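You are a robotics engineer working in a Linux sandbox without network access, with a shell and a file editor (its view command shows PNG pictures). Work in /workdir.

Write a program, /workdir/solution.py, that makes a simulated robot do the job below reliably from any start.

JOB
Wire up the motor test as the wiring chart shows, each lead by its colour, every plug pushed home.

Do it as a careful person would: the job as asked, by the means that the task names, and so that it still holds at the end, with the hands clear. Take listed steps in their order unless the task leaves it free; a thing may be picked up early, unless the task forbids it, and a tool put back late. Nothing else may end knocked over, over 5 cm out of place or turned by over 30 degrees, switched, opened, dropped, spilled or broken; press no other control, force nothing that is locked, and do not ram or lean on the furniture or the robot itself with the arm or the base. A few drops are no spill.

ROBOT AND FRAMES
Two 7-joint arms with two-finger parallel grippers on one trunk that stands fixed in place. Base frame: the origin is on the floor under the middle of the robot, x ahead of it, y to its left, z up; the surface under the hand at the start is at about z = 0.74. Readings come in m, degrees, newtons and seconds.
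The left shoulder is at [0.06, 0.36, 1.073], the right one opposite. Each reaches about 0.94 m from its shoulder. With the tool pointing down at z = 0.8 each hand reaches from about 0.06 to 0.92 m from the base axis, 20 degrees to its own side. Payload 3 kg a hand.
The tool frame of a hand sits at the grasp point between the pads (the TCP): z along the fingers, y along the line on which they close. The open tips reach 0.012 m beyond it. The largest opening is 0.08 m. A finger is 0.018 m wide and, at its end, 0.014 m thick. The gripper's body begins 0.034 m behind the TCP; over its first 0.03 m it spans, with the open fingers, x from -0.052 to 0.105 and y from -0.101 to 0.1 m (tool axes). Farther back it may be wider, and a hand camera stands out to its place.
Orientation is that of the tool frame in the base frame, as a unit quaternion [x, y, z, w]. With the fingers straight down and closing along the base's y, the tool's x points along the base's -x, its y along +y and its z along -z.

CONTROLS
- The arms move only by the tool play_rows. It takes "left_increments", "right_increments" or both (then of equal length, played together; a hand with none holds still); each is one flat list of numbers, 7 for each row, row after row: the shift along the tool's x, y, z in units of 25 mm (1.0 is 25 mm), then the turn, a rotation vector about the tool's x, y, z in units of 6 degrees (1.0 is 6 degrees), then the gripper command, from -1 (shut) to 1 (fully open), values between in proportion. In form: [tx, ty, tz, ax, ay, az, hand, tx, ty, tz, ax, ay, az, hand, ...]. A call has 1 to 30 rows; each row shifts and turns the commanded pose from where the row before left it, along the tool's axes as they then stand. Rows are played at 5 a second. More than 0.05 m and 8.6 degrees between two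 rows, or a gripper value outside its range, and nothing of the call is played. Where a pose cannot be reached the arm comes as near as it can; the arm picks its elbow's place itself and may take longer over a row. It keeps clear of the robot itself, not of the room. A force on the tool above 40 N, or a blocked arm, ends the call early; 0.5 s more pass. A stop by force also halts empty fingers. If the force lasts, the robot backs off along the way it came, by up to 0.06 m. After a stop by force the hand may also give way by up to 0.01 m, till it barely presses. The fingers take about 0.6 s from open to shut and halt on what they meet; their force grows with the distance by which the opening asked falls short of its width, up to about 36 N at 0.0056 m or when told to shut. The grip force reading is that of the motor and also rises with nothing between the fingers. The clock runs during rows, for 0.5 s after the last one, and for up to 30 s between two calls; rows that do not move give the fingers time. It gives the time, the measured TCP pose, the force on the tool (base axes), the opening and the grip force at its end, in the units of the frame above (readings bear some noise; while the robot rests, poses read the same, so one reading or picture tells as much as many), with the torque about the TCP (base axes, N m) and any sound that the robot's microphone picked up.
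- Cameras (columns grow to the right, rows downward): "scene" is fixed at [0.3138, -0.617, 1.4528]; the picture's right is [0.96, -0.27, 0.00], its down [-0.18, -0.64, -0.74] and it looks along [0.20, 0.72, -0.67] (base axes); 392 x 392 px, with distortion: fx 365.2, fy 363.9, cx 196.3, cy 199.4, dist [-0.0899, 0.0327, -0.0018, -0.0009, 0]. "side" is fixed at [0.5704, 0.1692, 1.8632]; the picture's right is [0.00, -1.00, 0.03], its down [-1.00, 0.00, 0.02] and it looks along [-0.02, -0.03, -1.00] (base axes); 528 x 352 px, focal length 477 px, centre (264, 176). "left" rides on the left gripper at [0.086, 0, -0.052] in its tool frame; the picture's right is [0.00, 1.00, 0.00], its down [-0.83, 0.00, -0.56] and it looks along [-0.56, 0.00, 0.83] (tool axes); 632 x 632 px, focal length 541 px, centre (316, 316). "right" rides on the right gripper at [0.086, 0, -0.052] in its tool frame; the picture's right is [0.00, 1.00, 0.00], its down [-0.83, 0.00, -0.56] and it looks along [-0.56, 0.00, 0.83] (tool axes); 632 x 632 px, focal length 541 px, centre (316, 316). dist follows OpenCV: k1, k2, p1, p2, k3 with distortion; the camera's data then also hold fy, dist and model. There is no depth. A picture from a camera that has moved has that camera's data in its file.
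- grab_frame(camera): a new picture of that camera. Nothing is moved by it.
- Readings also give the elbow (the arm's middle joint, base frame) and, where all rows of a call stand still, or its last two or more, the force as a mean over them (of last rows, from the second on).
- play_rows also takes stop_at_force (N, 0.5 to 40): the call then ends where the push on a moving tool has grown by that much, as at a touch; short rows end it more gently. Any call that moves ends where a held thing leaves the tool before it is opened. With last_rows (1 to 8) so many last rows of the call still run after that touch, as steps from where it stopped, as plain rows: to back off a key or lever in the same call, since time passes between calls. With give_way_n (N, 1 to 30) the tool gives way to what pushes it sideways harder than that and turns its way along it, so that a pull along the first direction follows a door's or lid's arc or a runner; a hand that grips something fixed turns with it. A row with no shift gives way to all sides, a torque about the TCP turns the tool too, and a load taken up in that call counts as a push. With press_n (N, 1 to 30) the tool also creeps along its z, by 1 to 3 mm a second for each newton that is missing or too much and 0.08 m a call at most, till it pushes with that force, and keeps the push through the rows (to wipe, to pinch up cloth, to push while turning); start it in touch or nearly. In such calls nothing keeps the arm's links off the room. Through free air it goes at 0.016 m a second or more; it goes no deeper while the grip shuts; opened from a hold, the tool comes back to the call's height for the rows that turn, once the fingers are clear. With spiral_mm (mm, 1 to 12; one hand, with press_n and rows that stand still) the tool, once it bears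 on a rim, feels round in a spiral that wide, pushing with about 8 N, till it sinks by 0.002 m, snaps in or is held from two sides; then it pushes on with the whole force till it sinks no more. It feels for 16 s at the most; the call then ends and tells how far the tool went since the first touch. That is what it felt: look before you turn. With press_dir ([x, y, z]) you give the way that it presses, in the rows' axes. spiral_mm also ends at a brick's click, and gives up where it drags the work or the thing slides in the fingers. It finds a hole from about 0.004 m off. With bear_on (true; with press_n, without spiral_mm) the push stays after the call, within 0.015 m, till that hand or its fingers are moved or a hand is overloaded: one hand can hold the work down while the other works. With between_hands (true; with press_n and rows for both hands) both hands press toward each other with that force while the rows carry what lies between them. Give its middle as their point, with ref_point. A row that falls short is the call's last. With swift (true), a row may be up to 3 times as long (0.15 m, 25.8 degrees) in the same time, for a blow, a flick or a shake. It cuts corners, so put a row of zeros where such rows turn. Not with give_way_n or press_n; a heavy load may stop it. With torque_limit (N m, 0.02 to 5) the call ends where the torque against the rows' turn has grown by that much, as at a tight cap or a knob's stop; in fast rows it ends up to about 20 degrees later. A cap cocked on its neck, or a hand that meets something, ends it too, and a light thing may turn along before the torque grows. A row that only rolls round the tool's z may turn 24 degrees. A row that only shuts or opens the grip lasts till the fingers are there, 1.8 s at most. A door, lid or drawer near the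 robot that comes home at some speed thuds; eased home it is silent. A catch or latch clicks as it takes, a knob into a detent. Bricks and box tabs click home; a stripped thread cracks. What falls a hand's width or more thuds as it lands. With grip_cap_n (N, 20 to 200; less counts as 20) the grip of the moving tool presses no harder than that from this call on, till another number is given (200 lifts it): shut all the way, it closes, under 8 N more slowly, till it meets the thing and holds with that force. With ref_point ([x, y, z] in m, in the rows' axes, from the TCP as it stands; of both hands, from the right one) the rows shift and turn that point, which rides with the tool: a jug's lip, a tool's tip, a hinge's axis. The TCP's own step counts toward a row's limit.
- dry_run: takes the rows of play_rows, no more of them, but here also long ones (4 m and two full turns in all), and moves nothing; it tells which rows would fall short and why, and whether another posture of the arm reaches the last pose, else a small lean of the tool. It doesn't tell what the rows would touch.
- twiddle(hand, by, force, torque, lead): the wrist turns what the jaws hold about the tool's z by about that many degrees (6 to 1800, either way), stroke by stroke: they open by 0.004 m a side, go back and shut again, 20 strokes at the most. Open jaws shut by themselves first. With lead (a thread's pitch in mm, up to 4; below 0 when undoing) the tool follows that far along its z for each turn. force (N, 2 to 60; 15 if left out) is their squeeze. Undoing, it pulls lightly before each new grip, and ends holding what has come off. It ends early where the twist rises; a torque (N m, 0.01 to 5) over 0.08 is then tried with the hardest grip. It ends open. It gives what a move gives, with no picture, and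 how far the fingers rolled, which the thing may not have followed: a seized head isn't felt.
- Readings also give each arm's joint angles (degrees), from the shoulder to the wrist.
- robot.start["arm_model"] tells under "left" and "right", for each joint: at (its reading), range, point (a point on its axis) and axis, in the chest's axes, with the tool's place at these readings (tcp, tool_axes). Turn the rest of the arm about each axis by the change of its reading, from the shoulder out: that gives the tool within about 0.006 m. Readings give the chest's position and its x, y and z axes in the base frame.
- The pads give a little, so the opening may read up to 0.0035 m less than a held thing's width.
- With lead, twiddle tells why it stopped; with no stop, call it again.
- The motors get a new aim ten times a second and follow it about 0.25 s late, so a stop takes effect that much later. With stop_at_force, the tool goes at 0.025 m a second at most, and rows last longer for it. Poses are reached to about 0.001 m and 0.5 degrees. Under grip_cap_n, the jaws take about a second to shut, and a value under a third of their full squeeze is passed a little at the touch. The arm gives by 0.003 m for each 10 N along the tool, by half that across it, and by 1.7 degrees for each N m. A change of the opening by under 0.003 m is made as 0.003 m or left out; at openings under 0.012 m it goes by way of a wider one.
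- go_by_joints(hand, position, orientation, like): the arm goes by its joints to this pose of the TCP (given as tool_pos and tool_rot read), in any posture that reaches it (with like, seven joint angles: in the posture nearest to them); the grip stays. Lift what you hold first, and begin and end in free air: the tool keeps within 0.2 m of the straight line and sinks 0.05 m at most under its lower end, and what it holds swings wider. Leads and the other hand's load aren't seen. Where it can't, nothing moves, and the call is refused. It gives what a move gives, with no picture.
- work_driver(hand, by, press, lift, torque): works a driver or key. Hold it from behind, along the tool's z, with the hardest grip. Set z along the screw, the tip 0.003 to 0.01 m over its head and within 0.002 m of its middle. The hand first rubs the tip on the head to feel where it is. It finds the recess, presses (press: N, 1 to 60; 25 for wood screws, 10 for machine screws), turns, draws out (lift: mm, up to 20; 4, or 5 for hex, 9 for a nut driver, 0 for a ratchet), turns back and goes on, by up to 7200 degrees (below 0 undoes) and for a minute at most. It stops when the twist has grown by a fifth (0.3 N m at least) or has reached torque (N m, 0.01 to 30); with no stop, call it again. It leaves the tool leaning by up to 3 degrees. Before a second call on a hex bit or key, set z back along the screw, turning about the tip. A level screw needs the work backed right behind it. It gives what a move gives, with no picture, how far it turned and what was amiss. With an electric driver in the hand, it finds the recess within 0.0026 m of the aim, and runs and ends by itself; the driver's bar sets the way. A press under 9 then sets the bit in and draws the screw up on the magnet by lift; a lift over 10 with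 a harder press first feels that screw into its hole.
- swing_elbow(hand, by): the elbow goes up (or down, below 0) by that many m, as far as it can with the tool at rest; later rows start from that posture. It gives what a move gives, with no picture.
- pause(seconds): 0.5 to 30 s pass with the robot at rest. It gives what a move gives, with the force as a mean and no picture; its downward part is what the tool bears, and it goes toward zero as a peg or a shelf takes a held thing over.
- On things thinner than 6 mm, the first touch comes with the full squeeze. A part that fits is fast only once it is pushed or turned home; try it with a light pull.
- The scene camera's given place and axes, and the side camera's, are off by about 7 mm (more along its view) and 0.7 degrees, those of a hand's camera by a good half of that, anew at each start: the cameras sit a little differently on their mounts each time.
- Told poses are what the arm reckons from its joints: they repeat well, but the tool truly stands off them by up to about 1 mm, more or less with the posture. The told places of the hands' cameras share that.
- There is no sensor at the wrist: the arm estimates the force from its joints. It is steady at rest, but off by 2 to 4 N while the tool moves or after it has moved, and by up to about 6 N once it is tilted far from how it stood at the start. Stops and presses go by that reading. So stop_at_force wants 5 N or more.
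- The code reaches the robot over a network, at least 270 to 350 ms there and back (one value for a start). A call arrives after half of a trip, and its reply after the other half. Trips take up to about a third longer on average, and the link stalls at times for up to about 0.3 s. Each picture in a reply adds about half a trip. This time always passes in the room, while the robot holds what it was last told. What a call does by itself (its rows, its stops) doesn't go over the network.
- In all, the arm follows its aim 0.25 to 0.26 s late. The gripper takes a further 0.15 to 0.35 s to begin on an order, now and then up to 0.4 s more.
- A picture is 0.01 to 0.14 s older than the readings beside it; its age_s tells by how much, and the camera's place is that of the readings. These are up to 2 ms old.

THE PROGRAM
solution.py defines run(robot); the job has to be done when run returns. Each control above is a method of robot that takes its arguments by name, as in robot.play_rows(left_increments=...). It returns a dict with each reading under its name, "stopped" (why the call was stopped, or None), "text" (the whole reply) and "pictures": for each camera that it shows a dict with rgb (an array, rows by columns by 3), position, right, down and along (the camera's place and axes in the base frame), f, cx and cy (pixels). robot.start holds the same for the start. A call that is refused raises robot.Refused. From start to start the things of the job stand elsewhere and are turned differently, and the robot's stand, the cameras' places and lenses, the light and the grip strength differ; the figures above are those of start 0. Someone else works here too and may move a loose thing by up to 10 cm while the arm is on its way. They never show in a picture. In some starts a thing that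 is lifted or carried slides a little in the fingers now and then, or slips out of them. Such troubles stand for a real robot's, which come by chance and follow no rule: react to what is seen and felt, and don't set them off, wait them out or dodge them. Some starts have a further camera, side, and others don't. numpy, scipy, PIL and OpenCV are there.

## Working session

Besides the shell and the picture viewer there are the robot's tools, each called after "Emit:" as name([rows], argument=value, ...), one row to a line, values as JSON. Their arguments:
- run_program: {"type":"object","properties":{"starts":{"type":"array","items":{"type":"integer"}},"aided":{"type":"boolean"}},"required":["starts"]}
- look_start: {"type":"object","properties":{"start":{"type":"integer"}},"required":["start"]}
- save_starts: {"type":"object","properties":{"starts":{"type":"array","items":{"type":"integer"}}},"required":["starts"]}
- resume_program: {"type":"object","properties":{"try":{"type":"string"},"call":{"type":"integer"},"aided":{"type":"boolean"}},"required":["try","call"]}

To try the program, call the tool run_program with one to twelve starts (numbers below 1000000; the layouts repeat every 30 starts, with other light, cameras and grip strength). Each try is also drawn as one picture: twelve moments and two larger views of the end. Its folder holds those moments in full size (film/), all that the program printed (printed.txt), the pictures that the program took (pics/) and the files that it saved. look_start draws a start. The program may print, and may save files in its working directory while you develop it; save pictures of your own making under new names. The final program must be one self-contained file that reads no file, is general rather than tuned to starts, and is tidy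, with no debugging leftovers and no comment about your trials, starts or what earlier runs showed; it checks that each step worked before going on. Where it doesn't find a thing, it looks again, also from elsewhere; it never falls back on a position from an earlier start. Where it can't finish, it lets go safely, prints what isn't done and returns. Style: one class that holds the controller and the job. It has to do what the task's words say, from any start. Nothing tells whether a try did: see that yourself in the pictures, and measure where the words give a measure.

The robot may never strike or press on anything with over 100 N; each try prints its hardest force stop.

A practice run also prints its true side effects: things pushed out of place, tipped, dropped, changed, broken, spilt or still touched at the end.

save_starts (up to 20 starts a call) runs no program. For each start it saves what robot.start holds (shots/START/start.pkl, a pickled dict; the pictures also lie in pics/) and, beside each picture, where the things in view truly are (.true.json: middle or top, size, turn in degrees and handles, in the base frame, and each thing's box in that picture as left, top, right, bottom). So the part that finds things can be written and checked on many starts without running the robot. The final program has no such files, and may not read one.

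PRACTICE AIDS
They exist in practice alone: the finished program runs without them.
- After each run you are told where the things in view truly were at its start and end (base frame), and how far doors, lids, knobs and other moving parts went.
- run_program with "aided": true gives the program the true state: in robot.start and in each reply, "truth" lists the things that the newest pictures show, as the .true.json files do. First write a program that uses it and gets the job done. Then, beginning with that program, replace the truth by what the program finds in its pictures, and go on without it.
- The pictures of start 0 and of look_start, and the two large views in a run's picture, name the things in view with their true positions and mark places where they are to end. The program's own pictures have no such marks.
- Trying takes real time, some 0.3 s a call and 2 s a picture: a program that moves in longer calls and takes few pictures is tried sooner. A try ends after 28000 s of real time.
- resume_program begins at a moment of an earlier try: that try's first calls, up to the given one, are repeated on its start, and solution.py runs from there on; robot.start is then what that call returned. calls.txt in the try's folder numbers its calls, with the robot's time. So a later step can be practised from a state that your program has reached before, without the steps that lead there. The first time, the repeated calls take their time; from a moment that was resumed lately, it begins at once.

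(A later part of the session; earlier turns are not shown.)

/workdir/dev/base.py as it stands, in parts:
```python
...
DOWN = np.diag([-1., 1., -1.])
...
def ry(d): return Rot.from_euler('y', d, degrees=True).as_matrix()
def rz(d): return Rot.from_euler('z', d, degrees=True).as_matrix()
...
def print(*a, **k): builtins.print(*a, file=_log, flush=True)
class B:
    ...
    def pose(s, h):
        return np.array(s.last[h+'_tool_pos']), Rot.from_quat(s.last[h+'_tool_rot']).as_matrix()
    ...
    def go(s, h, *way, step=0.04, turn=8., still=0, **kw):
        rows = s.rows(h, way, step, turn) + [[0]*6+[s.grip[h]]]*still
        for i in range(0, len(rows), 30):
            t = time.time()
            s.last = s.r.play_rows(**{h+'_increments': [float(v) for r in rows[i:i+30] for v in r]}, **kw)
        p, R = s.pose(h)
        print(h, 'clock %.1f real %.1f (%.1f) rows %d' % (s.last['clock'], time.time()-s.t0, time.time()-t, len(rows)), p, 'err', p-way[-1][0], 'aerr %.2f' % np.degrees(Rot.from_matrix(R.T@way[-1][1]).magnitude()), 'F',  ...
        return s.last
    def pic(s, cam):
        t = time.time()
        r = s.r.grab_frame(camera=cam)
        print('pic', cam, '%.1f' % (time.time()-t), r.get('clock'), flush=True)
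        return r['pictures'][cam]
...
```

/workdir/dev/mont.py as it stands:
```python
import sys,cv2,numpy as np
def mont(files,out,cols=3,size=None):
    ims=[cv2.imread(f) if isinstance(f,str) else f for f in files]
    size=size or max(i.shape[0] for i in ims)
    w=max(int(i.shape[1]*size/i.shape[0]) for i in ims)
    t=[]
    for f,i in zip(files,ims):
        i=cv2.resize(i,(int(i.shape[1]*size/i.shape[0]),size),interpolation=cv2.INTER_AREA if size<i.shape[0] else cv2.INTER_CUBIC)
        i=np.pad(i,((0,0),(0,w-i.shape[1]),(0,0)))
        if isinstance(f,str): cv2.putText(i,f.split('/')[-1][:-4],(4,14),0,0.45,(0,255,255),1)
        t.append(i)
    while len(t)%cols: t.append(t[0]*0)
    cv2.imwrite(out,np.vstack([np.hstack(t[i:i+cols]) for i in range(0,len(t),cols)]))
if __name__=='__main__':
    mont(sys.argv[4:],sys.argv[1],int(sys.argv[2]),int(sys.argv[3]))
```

View /workdir/v/a.png

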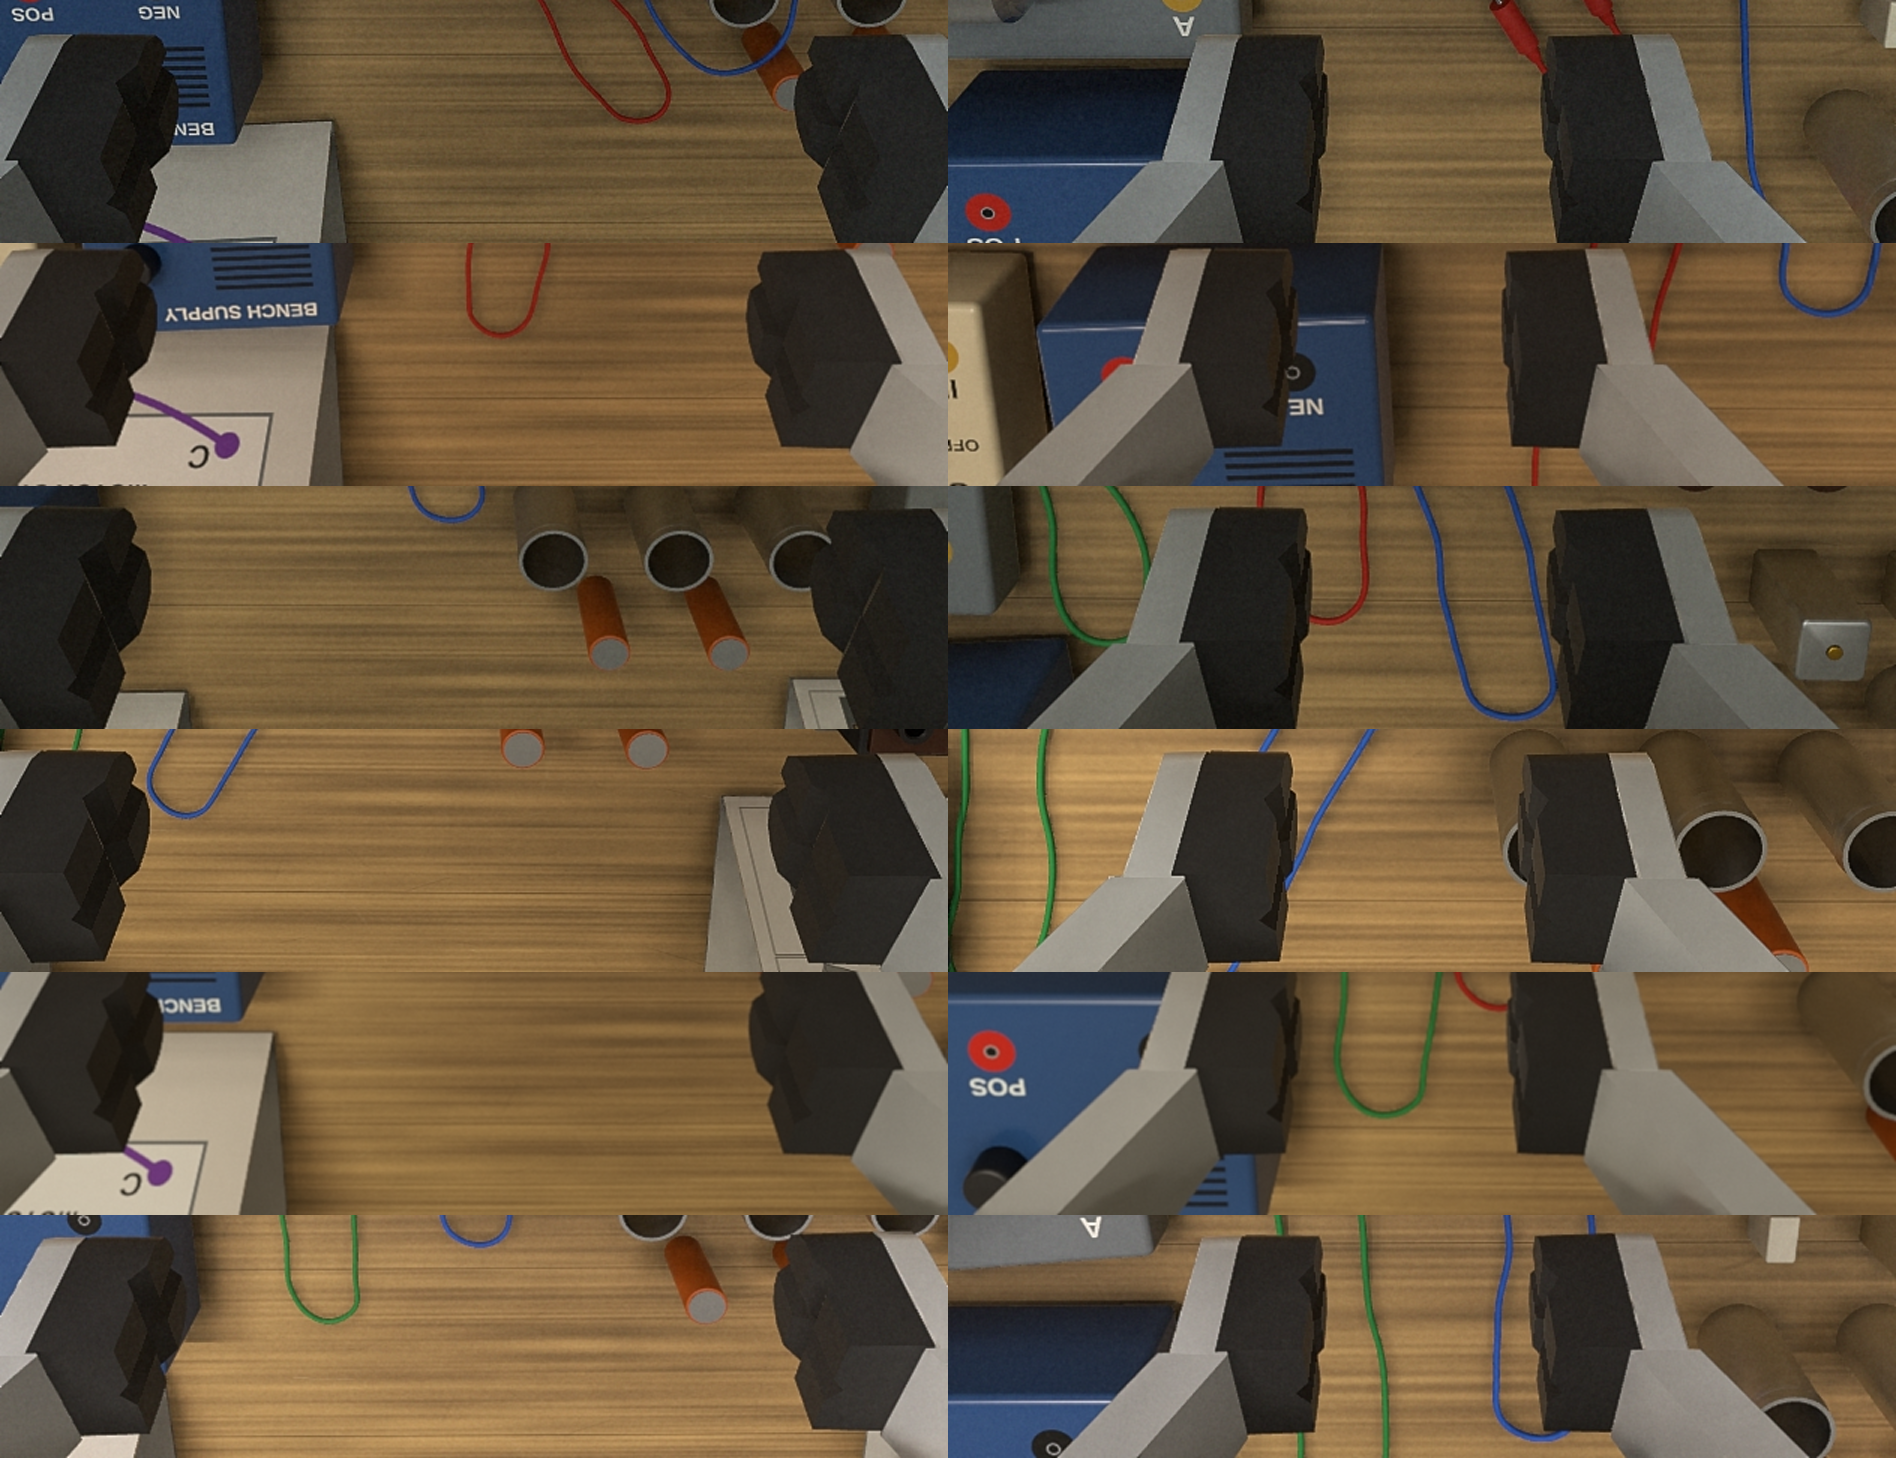

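View /workdir/v/b.png

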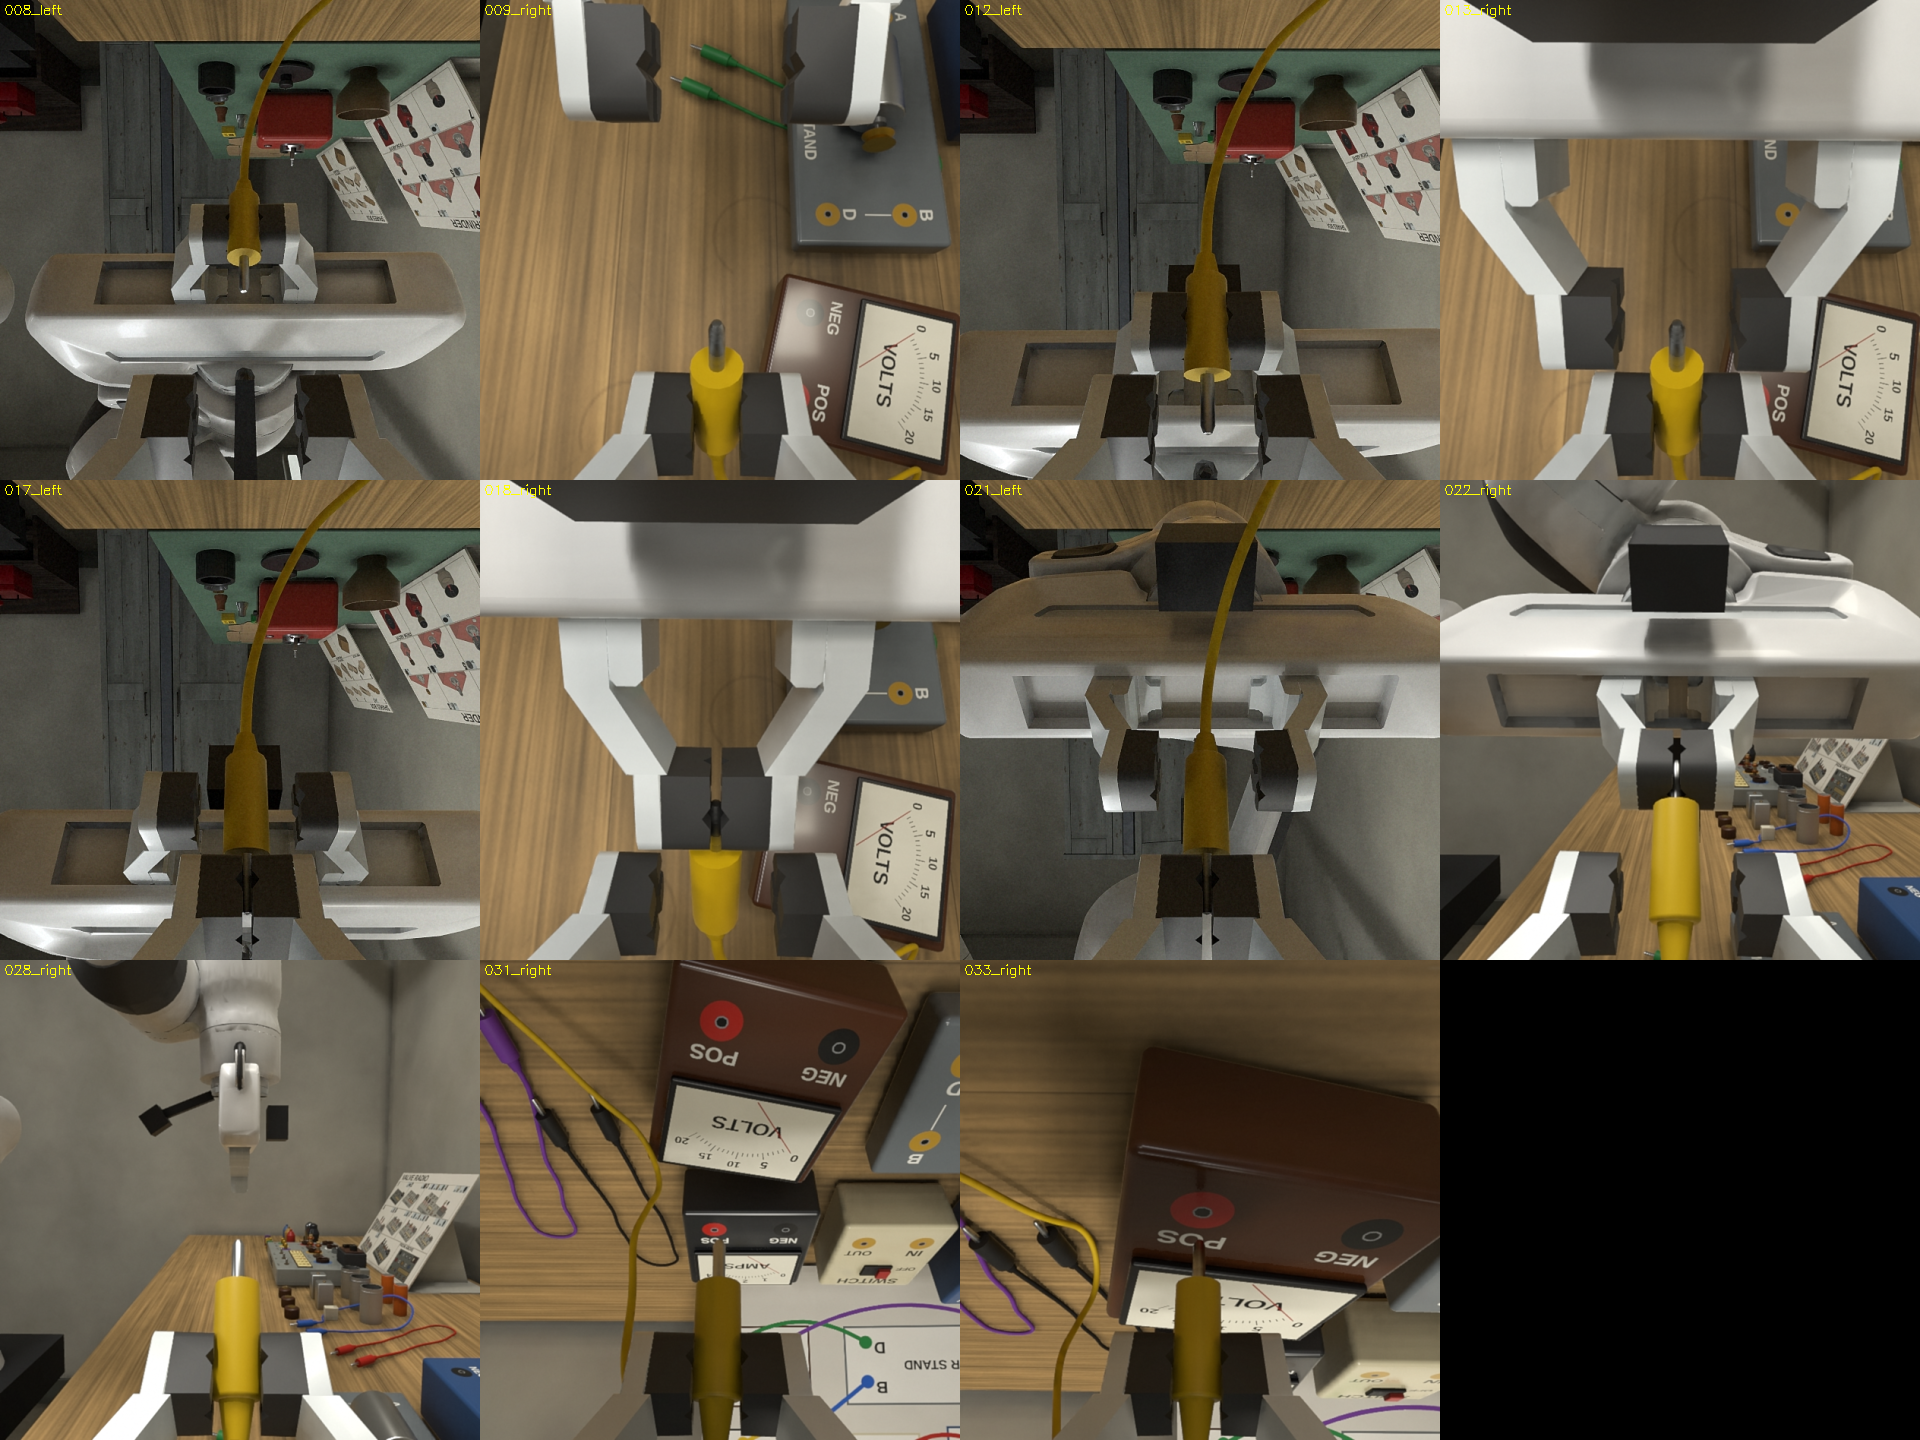

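```bash
cd /workdir && cat > dev/e6.py <<'E'
def run(robot):
    b = B.__new__(B); b.r=robot; b.t0=time.time(); b.grip={'left':-0.4,'right':-1}
    b.last = robot.pause(seconds=0.5)
    S = np.array([0.5000,-0.0730,0.790])
    R4 = ry(-20)@DOWN
    d = list(R4.T@[0,0,-1])
    def tr():
        r=robot.grab_frame(camera='right')
        for t in r['truth']:
            if t['name']=='yellow plug' and t['centre'][2]>0.78: print('   TRUE', t['centre'], t['yaw'], t['tilt'])
    for off in ([0,0],[0.0012,0],[-0.0012,0],[0,0.0012],[0,-0.0012],[0.002,0],[-0.002,0],[0,0.002],[0,-0.002],[0.003,0],[-0.003,0],[0,0.003],[0,-0.003]):
        print('OFF', off)
        b.go('right', (S+[off[0],off[1],0.0268+0.014+0.002], R4), step=0.01, still=1); tr()
        p,R = b.pose('right')
        r = b.go('right', (p, R), still=9, press_n=26, press_dir=d); print('  heard', r.get('heard'))
        tr()
        p,R = b.pose('right')
        b.go('right', (p+[0,0,0.025], R), step=0.008)
E
cat dev/base.py dev/e6.py > solution.py
```

```text
(no output)
```

Emit:
resume_program(try="runs/005_start0", call=33, aided=true)

```text
refused: call: 1 to 28 in that try
```

Emit:
resume_program(try="runs/005_start0", call=28, aided=true)

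```text
start 0: the program ran to its end; ended at 136 s after 66 calls; force stops 0; side effects: mt yellow lead a is still touched; picture: runs/009_start0/film.png
truly, at the start (base frame, m): red lead middle [0.726, 0.484, 0.742]; red plug middle [0.602, 0.433, 0.746], turned -59.0 degrees; red plug middle [0.623, 0.399, 0.746], turned -59.0 degrees; yellow lead middle [0.561, -0.293, 0.742]; yellow plug middle [0.443, -0.228, 0.746], turned -110.0 degrees; yellow plug middle [0.429, -0.266, 0.746], turned -110.0 degrees; blue lead middle [0.673, 0.565, 0.752]; blue plug middle [0.559, 0.538, 0.746], turned -76.0 degrees; blue plug middle [0.569, 0.499, 0.746], turned -76.0 degrees; black lead middle [0.733, -0.154, 0.742]; black plug middle [0.599, -0.154, 0.746], turned -81.0 degrees; black plug middle [0.605, -0.194, 0.746], turned -81.0 degrees; green lead middle [0.551, 0.154, 0.742]; green plug middle [0.44, 0.23, 0.746], turned -116.0 degrees; green plug middle [0.423, 0.193, 0.746], turned -116.0 degrees; purple lead middle [0.667, -0.231, 0.742]
truly, at the end (base frame, m): red lead middle [0.726, 0.484, 0.742]; red plug middle [0.602, 0.433, 0.746], turned -59.0 degrees; red plug middle [0.623, 0.399, 0.746], turned -59.0 degrees; yellow lead middle [0.541, -0.156, 0.787]; yellow plug middle [0.499, -0.076, 0.814], turned -99.0 degrees; yellow plug middle [0.423, -0.286, 0.746], turned 141.0 degrees; blue lead middle [0.673, 0.565, 0.752]; blue plug middle [0.559, 0.538, 0.746], turned -76.0 degrees; blue plug middle [0.569, 0.499, 0.746], turned -76.0 degrees; black lead middle [0.733, -0.154, 0.742]; black plug middle [0.599, -0.154, 0.746], turned -81.0 degrees; black plug middle [0.605, -0.194, 0.746], turned -81.0 degrees; green lead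 middle [0.551, 0.154, 0.742]; green plug middle [0.44, 0.23, 0.746], turned -116.0 degrees; green plug middle [0.423, 0.193, 0.746], turned -116.0 degrees; purple lead middle [0.667, -0.231, 0.742]
```

```bash
cd /workdir && d=$(ls -d runs/* | tail -1); echo $d; sed -e 's/ T \[[^]]*\]//' -e 's/ q \[.*//' -e 's/real [0-9.]* ([0-9.]*)//' $d/log.txt | cut -c1-150 | grep -v '^pic'
```

```text
runs/009_start0
OFF [0, 0]
right clock 47.0  rows 2 [ 0.5002 -0.0733  0.833 ] err [ 0.0002 -0.0003  0.0002] aerr 0.37 F [-1.7, 1.1, 2.4] open 0.0112 35.7
   TRUE [0.5, -0.073, 0.818] -96.0 1
right clock 50.4  rows 10 [ 0.4998 -0.0725  0.8165] err [-0.0004  0.0008 -0.0165] aerr 0.29 F [-4.8, -5.9, 25.8] open 0.0112 35.9
  heard snap
   TRUE [0.5, -0.073, 0.801] -97.0 2
right clock 52.6  rows 4 [ 0.4998 -0.0729  0.829 ] err [ 0.     -0.0004 -0.0125] aerr 0.02 F [1.4, 1.3, 0.4] open 0.0112 35.6
OFF [0.0012, 0]
right clock 53.8  rows 2 [ 0.5015 -0.0737  0.833 ] err [ 0.0003 -0.0007  0.0002] aerr 0.32 F [1.1, 1.7, -1.2] open 0.0112 36.3
   TRUE [0.502, -0.074, 0.818] -97.0 2
right clock 57.2  rows 10 [ 0.5002 -0.0721  0.8167] err [-0.0013  0.0016 -0.0163] aerr 0.59 F [-8.1, -6.2, 24.8] open 0.0112 36.1
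  heard None
   TRUE [0.499, -0.072, 0.802] -97.0 7
right clock 59.4  rows 4 [ 0.5029 -0.0729  0.8285] err [ 0.0027 -0.0008 -0.0132] aerr 0.44 F [2.2, 1.2, 0.6] open 0.0112 36.3
OFF [-0.0012, 0]
right clock 60.6  rows 2 [ 0.4977 -0.073   0.8329] err [-0.0011  0.      0.0001] aerr 0.24 F [1.3, 1.2, -0.7] open 0.0112 35.7
   TRUE [0.497, -0.073, 0.818] -98.0 6
right clock 64.0  rows 10 [ 0.4964 -0.0723  0.8166] err [-0.0013  0.0007 -0.0163] aerr 0.27 F [-9.7, -6.5, 26.5] open 0.0112 35.3
  heard None
   TRUE [0.496, -0.073, 0.801] -98.0 7
right clock 66.2  rows 4 [ 0.4984 -0.0734  0.8288] err [ 0.002  -0.0011 -0.0128] aerr 0.12 F [0.8, 1.3, 0.1] open 0.0112 36.0
OFF [0, 0.0012]
right clock 68.3  rows 2 [ 0.5001 -0.0718  0.8345] err [ 0.0001 -0.      0.0017] aerr 0.33 F [0.7, 1.0, -0.6] open 0.0112 35.9
   TRUE [0.499, -0.072, 0.819] -98.0 6
right clock 71.7  rows 10 [ 0.4983 -0.0709  0.8166] err [-0.0018  0.0009 -0.0179] aerr 0.23 F [-8.9, -6.5, 24.7] open 0.0112 35.8
  heard None
   TRUE [0.498, -0.071, 0.801] -98.0 7
right clock 74.0  rows 4 [ 0.5007 -0.0712  0.8293] err [ 0.0024 -0.0003 -0.0123] aerr 0.11 F [1.6, 0.6, 1.0] open 0.0112 35.7
OFF [0, -0.0012]
right clock 75.2  rows 2 [ 0.4993 -0.0742  0.8326] err [-0.0007  0.     -0.0002] aerr 0.53 F [1.0, 0.8, 1.8] open 0.0112 35.5
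   TRUE [0.498, -0.075, 0.818] -99.0 7
right clock 78.7  rows 10 [ 0.4981 -0.0743  0.8165] err [-0.0012 -0.0001 -0.0161] aerr 0.38 F [-6.5, -6.3, 25.8] open 0.0112 35.9
  heard None
   TRUE [0.497, -0.075, 0.801] -99.0 6
right clock 80.9  rows 4 [ 0.4995 -0.0746  0.8293] err [ 0.0014 -0.0003 -0.0122] aerr 0.20 F [2.0, 0.8, 1.0] open 0.0112 36.6
OFF [0.002, 0]
right clock 82.2  rows 2 [ 0.5011 -0.0731  0.833 ] err [-0.0009 -0.0001  0.0002] aerr 0.57 F [-0.5, 0.3, 1.4] open 0.0112 36.2
   TRUE [0.5, -0.073, 0.818] -99.0 6
right clock 85.7  rows 10 [ 0.5004 -0.0726  0.8165] err [-0.0007  0.0005 -0.0165] aerr 0.27 F [-9.7, -5.0, 25.3] open 0.0112 35.5
  heard None
   TRUE [0.499, -0.073, 0.801] -99.0 6
right clock 87.9  rows 4 [ 0.5016 -0.0728  0.8289] err [ 0.0012 -0.0002 -0.0126] aerr 0.20 F [0.7, 1.7, 1.6] open 0.0112 36.0
OFF [-0.002, 0]
right clock 89.1  rows 2 [ 0.4977 -0.0727  0.8333] err [-0.0003  0.0003  0.0005] aerr 0.32 F [0.9, 2.2, 0.5] open 0.0112 35.7
   TRUE [0.497, -0.073, 0.818] -99.0 6
right clock 92.5  rows 10 [ 0.4971 -0.0729  0.8164] err [-0.0006 -0.0002 -0.0169] aerr 0.92 F [-8.5, -8.0, 28.1] open 0.0112 35.7
  heard None
   TRUE [0.496, -0.073, 0.801] -99.0 5
right clock 94.8  rows 4 [ 0.4977 -0.0732  0.827 ] err [ 0.0006 -0.0003 -0.0144] aerr 0.36 F [1.2, 2.3, 0.0] open 0.0112 36.0
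OFF [0, 0.002]
right clock 96.0  rows 2 [ 0.5003 -0.071   0.8335] err [0.0003 0.     0.0007] aerr 0.49 F [-1.1, 0.6, 0.3] open 0.0112 36.0
   TRUE [0.499, -0.071, 0.819] -99.0 6
right clock 99.5  rows 10 [ 0.4984 -0.0707  0.8165] err [-0.0019  0.0003 -0.017 ] aerr 0.36 F [-8.0, -6.7, 24.9] open 0.0112 36.2
  heard None
   TRUE [0.498, -0.071, 0.801] -99.0 6
right clock 101.7  rows 4 [ 0.5005 -0.0704  0.8292] err [ 0.0021  0.0003 -0.0123] aerr 0.16 F [1.3, 0.4, 0.6] open 0.0112 36.0
OFF [0, -0.002]
right clock 103.1  rows 2 [ 0.4997 -0.0756  0.8321] err [-0.0003 -0.0006 -0.0007] aerr 0.34 F [0.8, 1.0, -0.6] open 0.0112 36.5
   TRUE [0.499, -0.076, 0.817] -99.0 6
right clock 106.6  rows 10 [ 0.4984 -0.0751  0.8162] err [-0.0013  0.0005 -0.0159] aerr 0.36 F [-10.2, -5.2, 24.7] open 0.0112 36.2
  heard None
   TRUE [0.497, -0.075, 0.801] -99.0 6
right clock 108.8  rows 4 [ 0.4998 -0.0759  0.829 ] err [ 0.0014 -0.0008 -0.0122] aerr 0.16 F [1.2, 2.1, 0.3] open 0.0112 35.7
OFF [0.003, 0]
right clock 110.0  rows 2 [ 0.5016 -0.0727  0.8336] err [-0.0014  0.0003  0.0008] aerr 0.45 F [-3.0, 0.8, 1.8] open 0.0112 35.3
   TRUE [0.5, -0.073, 0.819] -99.0 6
right clock 113.4  rows 10 [ 0.5022 -0.0723  0.8162] err [ 0.0006  0.0004 -0.0174] aerr 0.77 F [-8.5, -5.0, 26.8] open 0.0112 35.7
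  heard None
   TRUE [0.501, -0.073, 0.801] -99.0 6
right clock 115.6  rows 4 [ 0.5028 -0.0729  0.8292] err [ 0.0006 -0.0006 -0.012 ] aerr 0.11 F [1.6, 1.4, 0.4] open 0.0112 36.1
OFF [-0.003, 0]
right clock 116.8  rows 2 [ 0.497  -0.0729  0.8329] err [0.     0.0001 0.0001] aerr 0.38 F [2.0, 0.9, 0.2] open 0.0112 36.3
   TRUE [0.496, -0.073, 0.818] -99.0 6
right clock 120.2  rows 10 [ 0.4953 -0.0726  0.8164] err [-0.0017  0.0003 -0.0165] aerr 0.25 F [-9.6, -7.2, 24.7] open 0.0112 36.6
  heard None
   TRUE [0.494, -0.073, 0.801] -99.0 6
right clock 122.3  rows 4 [ 0.4967 -0.0727  0.8287] err [ 0.0014 -0.0001 -0.0127] aerr 0.16 F [0.5, 2.0, -0.2] open 0.0112 36.5
OFF [0, 0.003]
right clock 123.5  rows 2 [ 0.4988 -0.0699  0.8336] err [-0.0012  0.0001  0.0008] aerr 0.70 F [-3.9, -0.1, 1.2] open 0.0112 36.2
   TRUE [0.498, -0.07, 0.819] -99.0 6
right clock 126.9  rows 10 [ 0.4992 -0.0696  0.8163] err [ 0.0004  0.0003 -0.0173] aerr 0.87 F [-7.6, -7.1, 26.1] open 0.0112 36.0
  heard None
   TRUE [0.498, -0.07, 0.801] -99.0 6
right clock 129.1  rows 4 [ 0.5    -0.0698  0.8285] err [ 0.0008 -0.0002 -0.0128] aerr 0.63 F [2.5, 2.1, 0.8] open 0.0112 36.5
OFF [0, -0.003]
right clock 130.5  rows 2 [ 0.4999 -0.0763  0.833 ] err [-0.0001 -0.0003  0.0002] aerr 0.24 F [0.1, 1.1, 1.1] open 0.0112 35.9
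   TRUE [0.499, -0.076, 0.818] -99.0 6
right clock 133.9  rows 10 [ 0.4982 -0.0765  0.8162] err [-0.0017 -0.0002 -0.0168] aerr 0.11 F [-8.7, -6.2, 24.6] open 0.0112 35.8
  heard None
   TRUE [0.497, -0.077, 0.801] -99.0 6
right clock 136.1  rows 4 [ 0.5    -0.0759  0.8284] err [ 0.0018  0.0006 -0.0128] aerr 0.11 F [0.6, 2.3, 0.5] open 0.0112 36.4
```

```bash
cd /workdir && cat > dev/e6.py <<'E'
def run(robot):
    b = B.__new__(B); b.r=robot; b.t0=time.time(); b.grip={'left':-0.4,'right':-1}
    b.last = robot.pause(seconds=0.5)
    S = np.array([0.5000,-0.0730,0.790])
    R4 = ry(-20)@DOWN
    d = list(R4.T@[0,0,-1])
    def tr():
        r=robot.grab_frame(camera='right')
        for t in r['truth']:
            if t['name']=='yellow plug' and t['centre'][2]>0.78: print('   TRUE', t['centre'], t['yaw'], t['tilt'])
    for off in ([0,0.0015],[0,-0.0015],[0.0015,0],[-0.0015,0],[0,0.0025],[0,-0.0025],[0.0025,0],[-0.0025,0],[0,0.004],[0,0]):
        print('OFF', off)
        for k in range(2): b.go('right', (S+[off[0],off[1],0.0268+0.014+0.003], R4), step=0.01, still=1)
        tr()
        p,R = b.pose('right')
        r = b.go('right', (p, R), still=9, press_n=26, press_dir=d); print('  heard', r.get('heard'))
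        tr()
        p,R = b.pose('right')
        b.go('right', (p+[0,0,0.04], R), step=0.008)
E
cat dev/base.py dev/e6.py > solution.py
```

```text
(no output)
```

Emit:
resume_program(try="runs/005_start0", call=28, aided=true)

```text
start 0: the program ran to its end; ended at 136 s after 61 calls; force stops 0; side effects: mt yellow lead a is still touched; picture: runs/010_start0/film.png
truly, at the start (base frame, m): red lead middle [0.726, 0.484, 0.742]; red plug middle [0.602, 0.433, 0.746], turned -59.0 degrees; red plug middle [0.623, 0.399, 0.746], turned -59.0 degrees; yellow lead middle [0.561, -0.293, 0.742]; yellow plug middle [0.443, -0.228, 0.746], turned -110.0 degrees; yellow plug middle [0.429, -0.266, 0.746], turned -110.0 degrees; blue lead middle [0.673, 0.565, 0.752]; blue plug middle [0.559, 0.538, 0.746], turned -76.0 degrees; blue plug middle [0.569, 0.499, 0.746], turned -76.0 degrees; black lead middle [0.733, -0.154, 0.742]; black plug middle [0.599, -0.154, 0.746], turned -81.0 degrees; black plug middle [0.605, -0.194, 0.746], turned -81.0 degrees; green lead middle [0.551, 0.154, 0.742]; green plug middle [0.44, 0.23, 0.746], turned -116.0 degrees; green plug middle [0.423, 0.193, 0.746], turned -116.0 degrees; purple lead middle [0.667, -0.231, 0.742]
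truly, at the end (base frame, m): red lead middle [0.726, 0.484, 0.742]; red plug middle [0.602, 0.433, 0.746], turned -59.0 degrees; red plug middle [0.623, 0.399, 0.746], turned -59.0 degrees; yellow lead middle [0.543, -0.153, 0.793]; yellow plug middle [0.498, -0.073, 0.844], turned -98.0 degrees; yellow plug middle [0.424, -0.287, 0.746], turned 140.0 degrees; blue lead middle [0.673, 0.565, 0.752]; blue plug middle [0.559, 0.538, 0.746], turned -76.0 degrees; blue plug middle [0.569, 0.499, 0.746], turned -76.0 degrees; black lead middle [0.733, -0.154, 0.742]; black plug middle [0.599, -0.154, 0.746], turned -81.0 degrees; black plug middle [0.605, -0.194, 0.746], turned -81.0 degrees; green lead middle [0.551, 0.154, 0.742]; green plug middle [0.44, 0.23, 0.746], turned -116.0 degrees; green plug middle [0.423, 0.193, 0.746], turned -116.0 degrees; purple lead middle [0.667, -0.231, 0.742]
```

```bash
cd /workdir && d=$(ls -d runs/* | tail -1); echo $d; sed -e 's/ T \[[^]]*\]//' -e 's/ q \[.*//' -e 's/real [0-9.]* ([0-9.]*)//' -e 's/right clock [0-9.]* *//' -e 's/err \[[^]]*\] aerr//' -e 's/open.*//' $d/log.txt | cut -c1-150 | grep -v -e '^pic' -e 'rows 6' -e 'rows 5' | paste -sd' ' | sed 's/OFF/\nOFF/g' | tr -s ' '
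```

```text
runs/010_start0

OFF [0, 0.0015] rows 2 [ 0.4999 -0.0718 0.8342] 0.27 F [-1.7, 0.5, 2.6] rows 2 [ 0.4999 -0.0711 0.8339] 0.37 F [-1.8, 1.0, 2.6] TRUE [0.501, -0.071, 0.818] -96.0 1 rows 10 [ 0.5012 -0.0704 0.8302] 0.57 F [-2.3, -4.0, 25.0] heard None TRUE [0.501, -0.071, 0.815] -96.0 3 
OFF [0, -0.0015] rows 4 [ 0.5001 -0.0752 0.8337] 0.17 F [-1.1, -0.2, 0.7] rows 2 [ 0.5 -0.0742 0.8336] 0.46 F [-0.6, -0.1, 1.9] TRUE [0.5, -0.074, 0.818] -97.0 3 rows 10 [ 0.5004 -0.0726 0.8208] 0.28 F [-2.7, -2.0, 25.2] heard None TRUE [0.5, -0.073, 0.805] -97.0 3 
OFF [0.0015, 0] rows 3 [ 0.5021 -0.0732 0.8339] 0.47 F [-0.8, -0.6, 2.2] rows 2 [ 0.5011 -0.073 0.8339] 0.27 F [-0.6, -0.8, 2.4] TRUE [0.501, -0.073, 0.819] -97.0 3 rows 10 [ 0.5014 -0.0726 0.8223] 0.52 F [-1.6, -3.6, 24.6] heard None TRUE [0.501, -0.073, 0.807] -98.0 5 
OFF [-0.0015, 0] rows 3 [ 0.4982 -0.0729 0.8343] 0.36 F [-1.3, 0.9, 1.6] rows 2 [ 0.499 -0.0735 0.8336] 0.37 F [-2.1, 1.0, 2.4] TRUE [0.499, -0.073, 0.818] -99.0 5 rows 10 [ 0.4995 -0.0728 0.8158] 0.38 F [-0.9, -5.7, 20.7] heard snap TRUE [0.5, -0.073, 0.801] -100.0 2 
OFF [0, 0.0025] rows 3 [ 0.5008 -0.0699 0.8364] 0.36 F [-0.8, 0.4, 3.4] rows 2 [ 0.4995 -0.0705 0.8338] 0.47 F [-0.7, 1.5, 3.0] TRUE [0.498, -0.071, 0.819] -99.0 9 rows 10 [ 0.4981 -0.0697 0.8168] 0.58 F [-8.5, -3.9, 28.1] heard None TRUE [0.497, -0.07, 0.802] -99.0 9 
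OFF [0, -0.0025] rows 3 [ 0.4992 -0.0746 0.8348] 0.39 F [-4.7, -0.1, 1.3] rows 2 [ 0.5 -0.0758 0.8341] 0.30 F [-3.4, -0.2, 1.7] TRUE [0.499, -0.076, 0.819] -99.0 8 rows 10 [ 0.5007 -0.0747 0.8178] 0.49 F [-7.0, -4.1, 26.0] heard None TRUE [0.5, -0.075, 0.803] -99.0 8 
OFF [0.0025, 0] rows 3 [ 0.5022 -0.0733 0.8352] 0.26 F [-2.1, -0.3, 2.2] rows 2 [ 0.5012 -0.0722 0.8338] 0.31 F [-4.2, -1.2, 2.5] TRUE [0.5, -0.072, 0.819] -99.0 8 rows 10 [ 0.5022 -0.0716 0.8185] 0.76 F [-7.3, -3.9, 24.2] heard None TRUE [0.501, -0.072, 0.804] -99.0 8 
OFF [-0.0025, 0] rows 3 [ 0.4975 -0.0729 0.834 ] 0.35 F [-2.1, 1.3, 3.4] rows 2 [ 0.4976 -0.0728 0.8341] 0.35 F [-1.4, 0.8, 3.0] TRUE [0.496, -0.073, 0.82] -99.0 8 rows 10 [ 0.4983 -0.0727 0.829 ] 0.42 F [-3.3, -2.9, 27.1] heard None TRUE [0.497, -0.073, 0.814] -99.0 10 
OFF [0, 0.004] rows 4 [ 0.4997 -0.0684 0.8337] 0.36 F [-1.0, -0.1, 2.3] rows 2 [ 0.4997 -0.0686 0.8336] 0.30 F [-0.8, 0.0, 2.3] TRUE [0.498, -0.069, 0.819] -99.0 10 rows 10 [ 0.5014 -0.0687 0.8282] 0.26 F [-1.2, -3.1, 27.0] heard None TRUE [0.5, -0.069, 0.814] -98.0 11 
OFF [0, 0] rows 4 [ 0.4991 -0.073 0.8341] 0.30 F [-1.2, 0.8, 2.2] rows 2 [ 0.5 -0.0735 0.8343] 0.68 F [-0.9, 1.2, 1.2] TRUE [0.498, -0.074, 0.82] -99.0 12 rows 10 [ 0.5018 -0.0732 0.8282] 0.20 F [-0.5, -4.1, 25.4] heard None TRUE [0.5, -0.073, 0.814] -98.0 14
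```

```bash
cd /workdir && cut -c1-130 runs/005_start0/calls.txt; python3 dev/mont.py v/a.png 6 316 $(ls runs/010_start0/pics/*right.png | tail -20 | head -18)
```

```text
1 2.1 s play_rows
2 4.4 s play_rows
3 6.2 s play_rows
4 10.2 s play_rows
5 13.9 s play_rows
6 14.3 s grab_frame
7 14.8 s grab_frame
8 15.3 s grab_frame
9 17.5 s play_rows
10 17.8 s grab_frame
11 18.3 s grab_frame
12 20.4 s play_rows
13 22.1 s play_rows
14 22.5 s grab_frame
15 23.0 s grab_frame
16 26.0 s play_rows
17 26.3 s grab_frame
18 26.9 s grab_frame
19 27.4 s grab_frame
20 29.2 s play_rows
21 30.9 s play_rows
22 35.0 s play_rows
23 35.4 s grab_frame
24 40.3 s play_rows
25 40.7 s grab_frame
26 43.1 s play_rows
27 43.5 s grab_frame
28 44.1 s grab_frame
```

View /workdir/v/a.png

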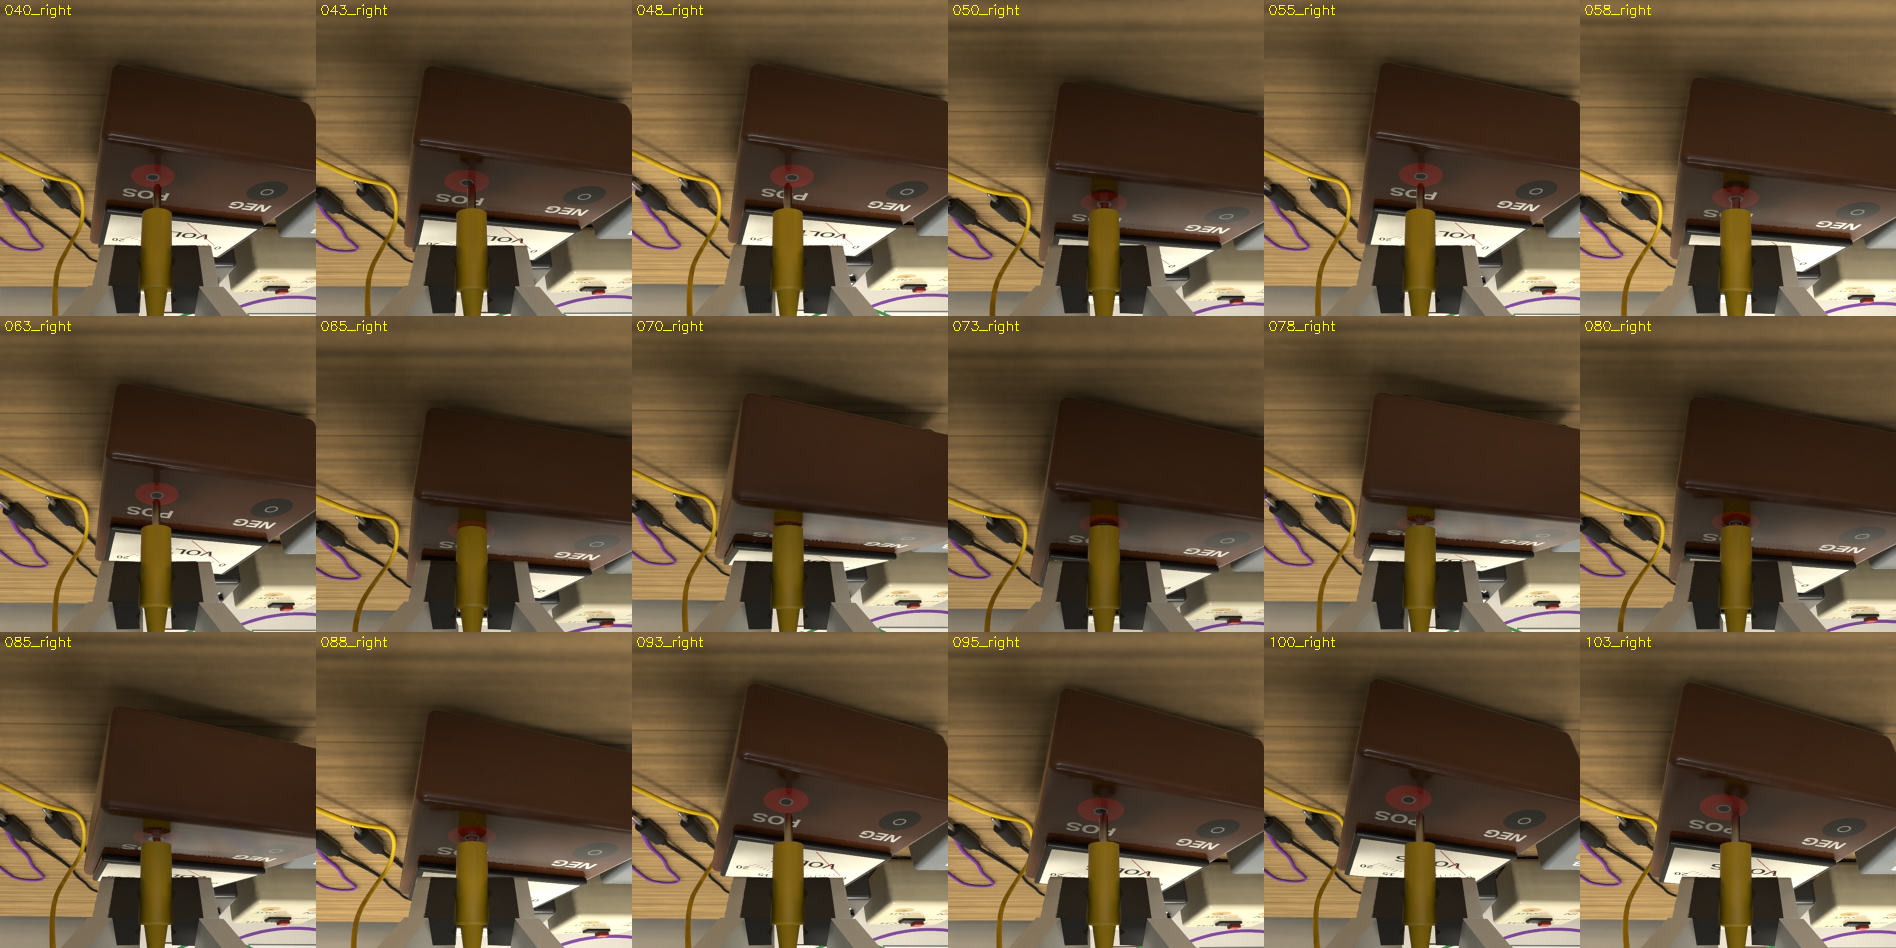

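```bash
cd /workdir && cat > dev/e7.py <<'E'
def run(robot):
    b = B.__new__(B); b.r=robot; b.t0=time.time(); b.grip={'left':-1,'right':-0.3}
    b.last = robot.pause(seconds=0.5)
    def tr():
        r=robot.grab_frame(camera='right')
        for t in r['truth']:
            if t['name']=='yellow plug' and t['centre'][2]>0.78: print('   TRUE', t['centre'], t['yaw'], t['tilt'])
    H = np.array([0.45,-0.05,0.98])
    R1 = rz(-90)@ry(50)@DOWN
    Pf = R1@ry(90)
    R2 = Pf@ry(160); p2 = H+Pf[:,2]*0.004-R2[:,2]*0.012
    R3 = Pf@ry(-3); p3 = H-Pf[:,2]*0.021+Pf[:,0]*0.0012
    b.go('right', (p3, R3), still=1); b.pic('left'); tr(); b.pic('scene')
    b.go('right', (p3, R3, -1), still=3); tr()
    b.go('left', (p2, R2, -0.4), still=3); b.pic('left'); tr()
    b.go('left', (p2-R2[:,2]*0.06, R2), ([0.45,0.3,1.0], DOWN)); tr()
    S = np.array([0.5000,-0.0730,0.790])
    R4 = DOWN
    d = list(R4.T@[0,0,-1])
    b.go('right', (S+[0,0,0.15], R4), step=0.03); tr()
    for off in ([0.005,0],[-0.005,0],[0,0.005],[0,0.0022],[0.0022,0],[0,0.0012],[0,0]):
        print('OFF', off)
        for k in range(2): b.go('right', (S+[off[0],off[1],0.022+0.014+0.003], R4), step=0.01, still=1)
        tr()
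        p,R = b.pose('right')
        r = b.go('right', (p, R), still=9, press_n=26, press_dir=d); print('  heard', r.get('heard'))
        tr()
        p,R = b.pose('right')
        if r.get('heard'): break
        b.go('right', (p+[0,0,0.03], R), step=0.008)
    b.pic('scene')
    b.go('right', (p, R, -0.4), still=3); tr()
    p,R = b.pose('right')
    b.go('right', (p+[0,0,0.1], R), step=0.02); tr(); b.pic('scene')
E
cat dev/base.py dev/e7.py > solution.py
```

```text
(no output)
```

Emit:
resume_program(try="runs/005_start0", call=13, aided=true)

```text
start 0: the program ran to its end; ended at 110 s after 62 calls; force stops 0; side effects: none; picture: runs/011_start0/film.png
truly, at the start (base frame, m): red lead middle [0.726, 0.484, 0.742]; red plug middle [0.602, 0.433, 0.746], turned -59.0 degrees; red plug middle [0.623, 0.399, 0.746], turned -59.0 degrees; yellow lead middle [0.561, -0.293, 0.742]; yellow plug middle [0.443, -0.228, 0.746], turned -110.0 degrees; yellow plug middle [0.429, -0.266, 0.746], turned -110.0 degrees; blue lead middle [0.673, 0.565, 0.752]; blue plug middle [0.559, 0.538, 0.746], turned -76.0 degrees; blue plug middle [0.569, 0.499, 0.746], turned -76.0 degrees; black lead middle [0.733, -0.154, 0.742]; black plug middle [0.599, -0.154, 0.746], turned -81.0 degrees; black plug middle [0.605, -0.194, 0.746], turned -81.0 degrees; green lead middle [0.551, 0.154, 0.742]; green plug middle [0.44, 0.23, 0.746], turned -116.0 degrees; green plug middle [0.423, 0.193, 0.746], turned -116.0 degrees; purple lead middle [0.667, -0.231, 0.742]
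truly, at the end (base frame, m): red lead middle [0.726, 0.484, 0.742]; red plug middle [0.602, 0.433, 0.746], turned -59.0 degrees; red plug middle [0.623, 0.399, 0.746], turned -59.0 degrees; yellow lead middle [0.555, -0.148, 0.777]; yellow plug middle [0.501, -0.062, 0.799], turned -131.0 degrees; yellow plug middle [0.426, -0.287, 0.746], turned 136.0 degrees; blue lead middle [0.673, 0.565, 0.752]; blue plug middle [0.559, 0.538, 0.746], turned -76.0 degrees; blue plug middle [0.569, 0.499, 0.746], turned -76.0 degrees; black lead middle [0.733, -0.154, 0.742]; black plug middle [0.599, -0.155, 0.746], turned -81.0 degrees; black plug middle [0.605, -0.194, 0.746], turned -81.0 degrees; green lead middle [0.551, 0.154, 0.742]; green plug middle [0.44, 0.23, 0.746], turned -116.0 degrees; green plug middle [0.423, 0.193, 0.746], turned -116.0 degrees; purple lead middle [0.667, -0.231, 0.742]
```

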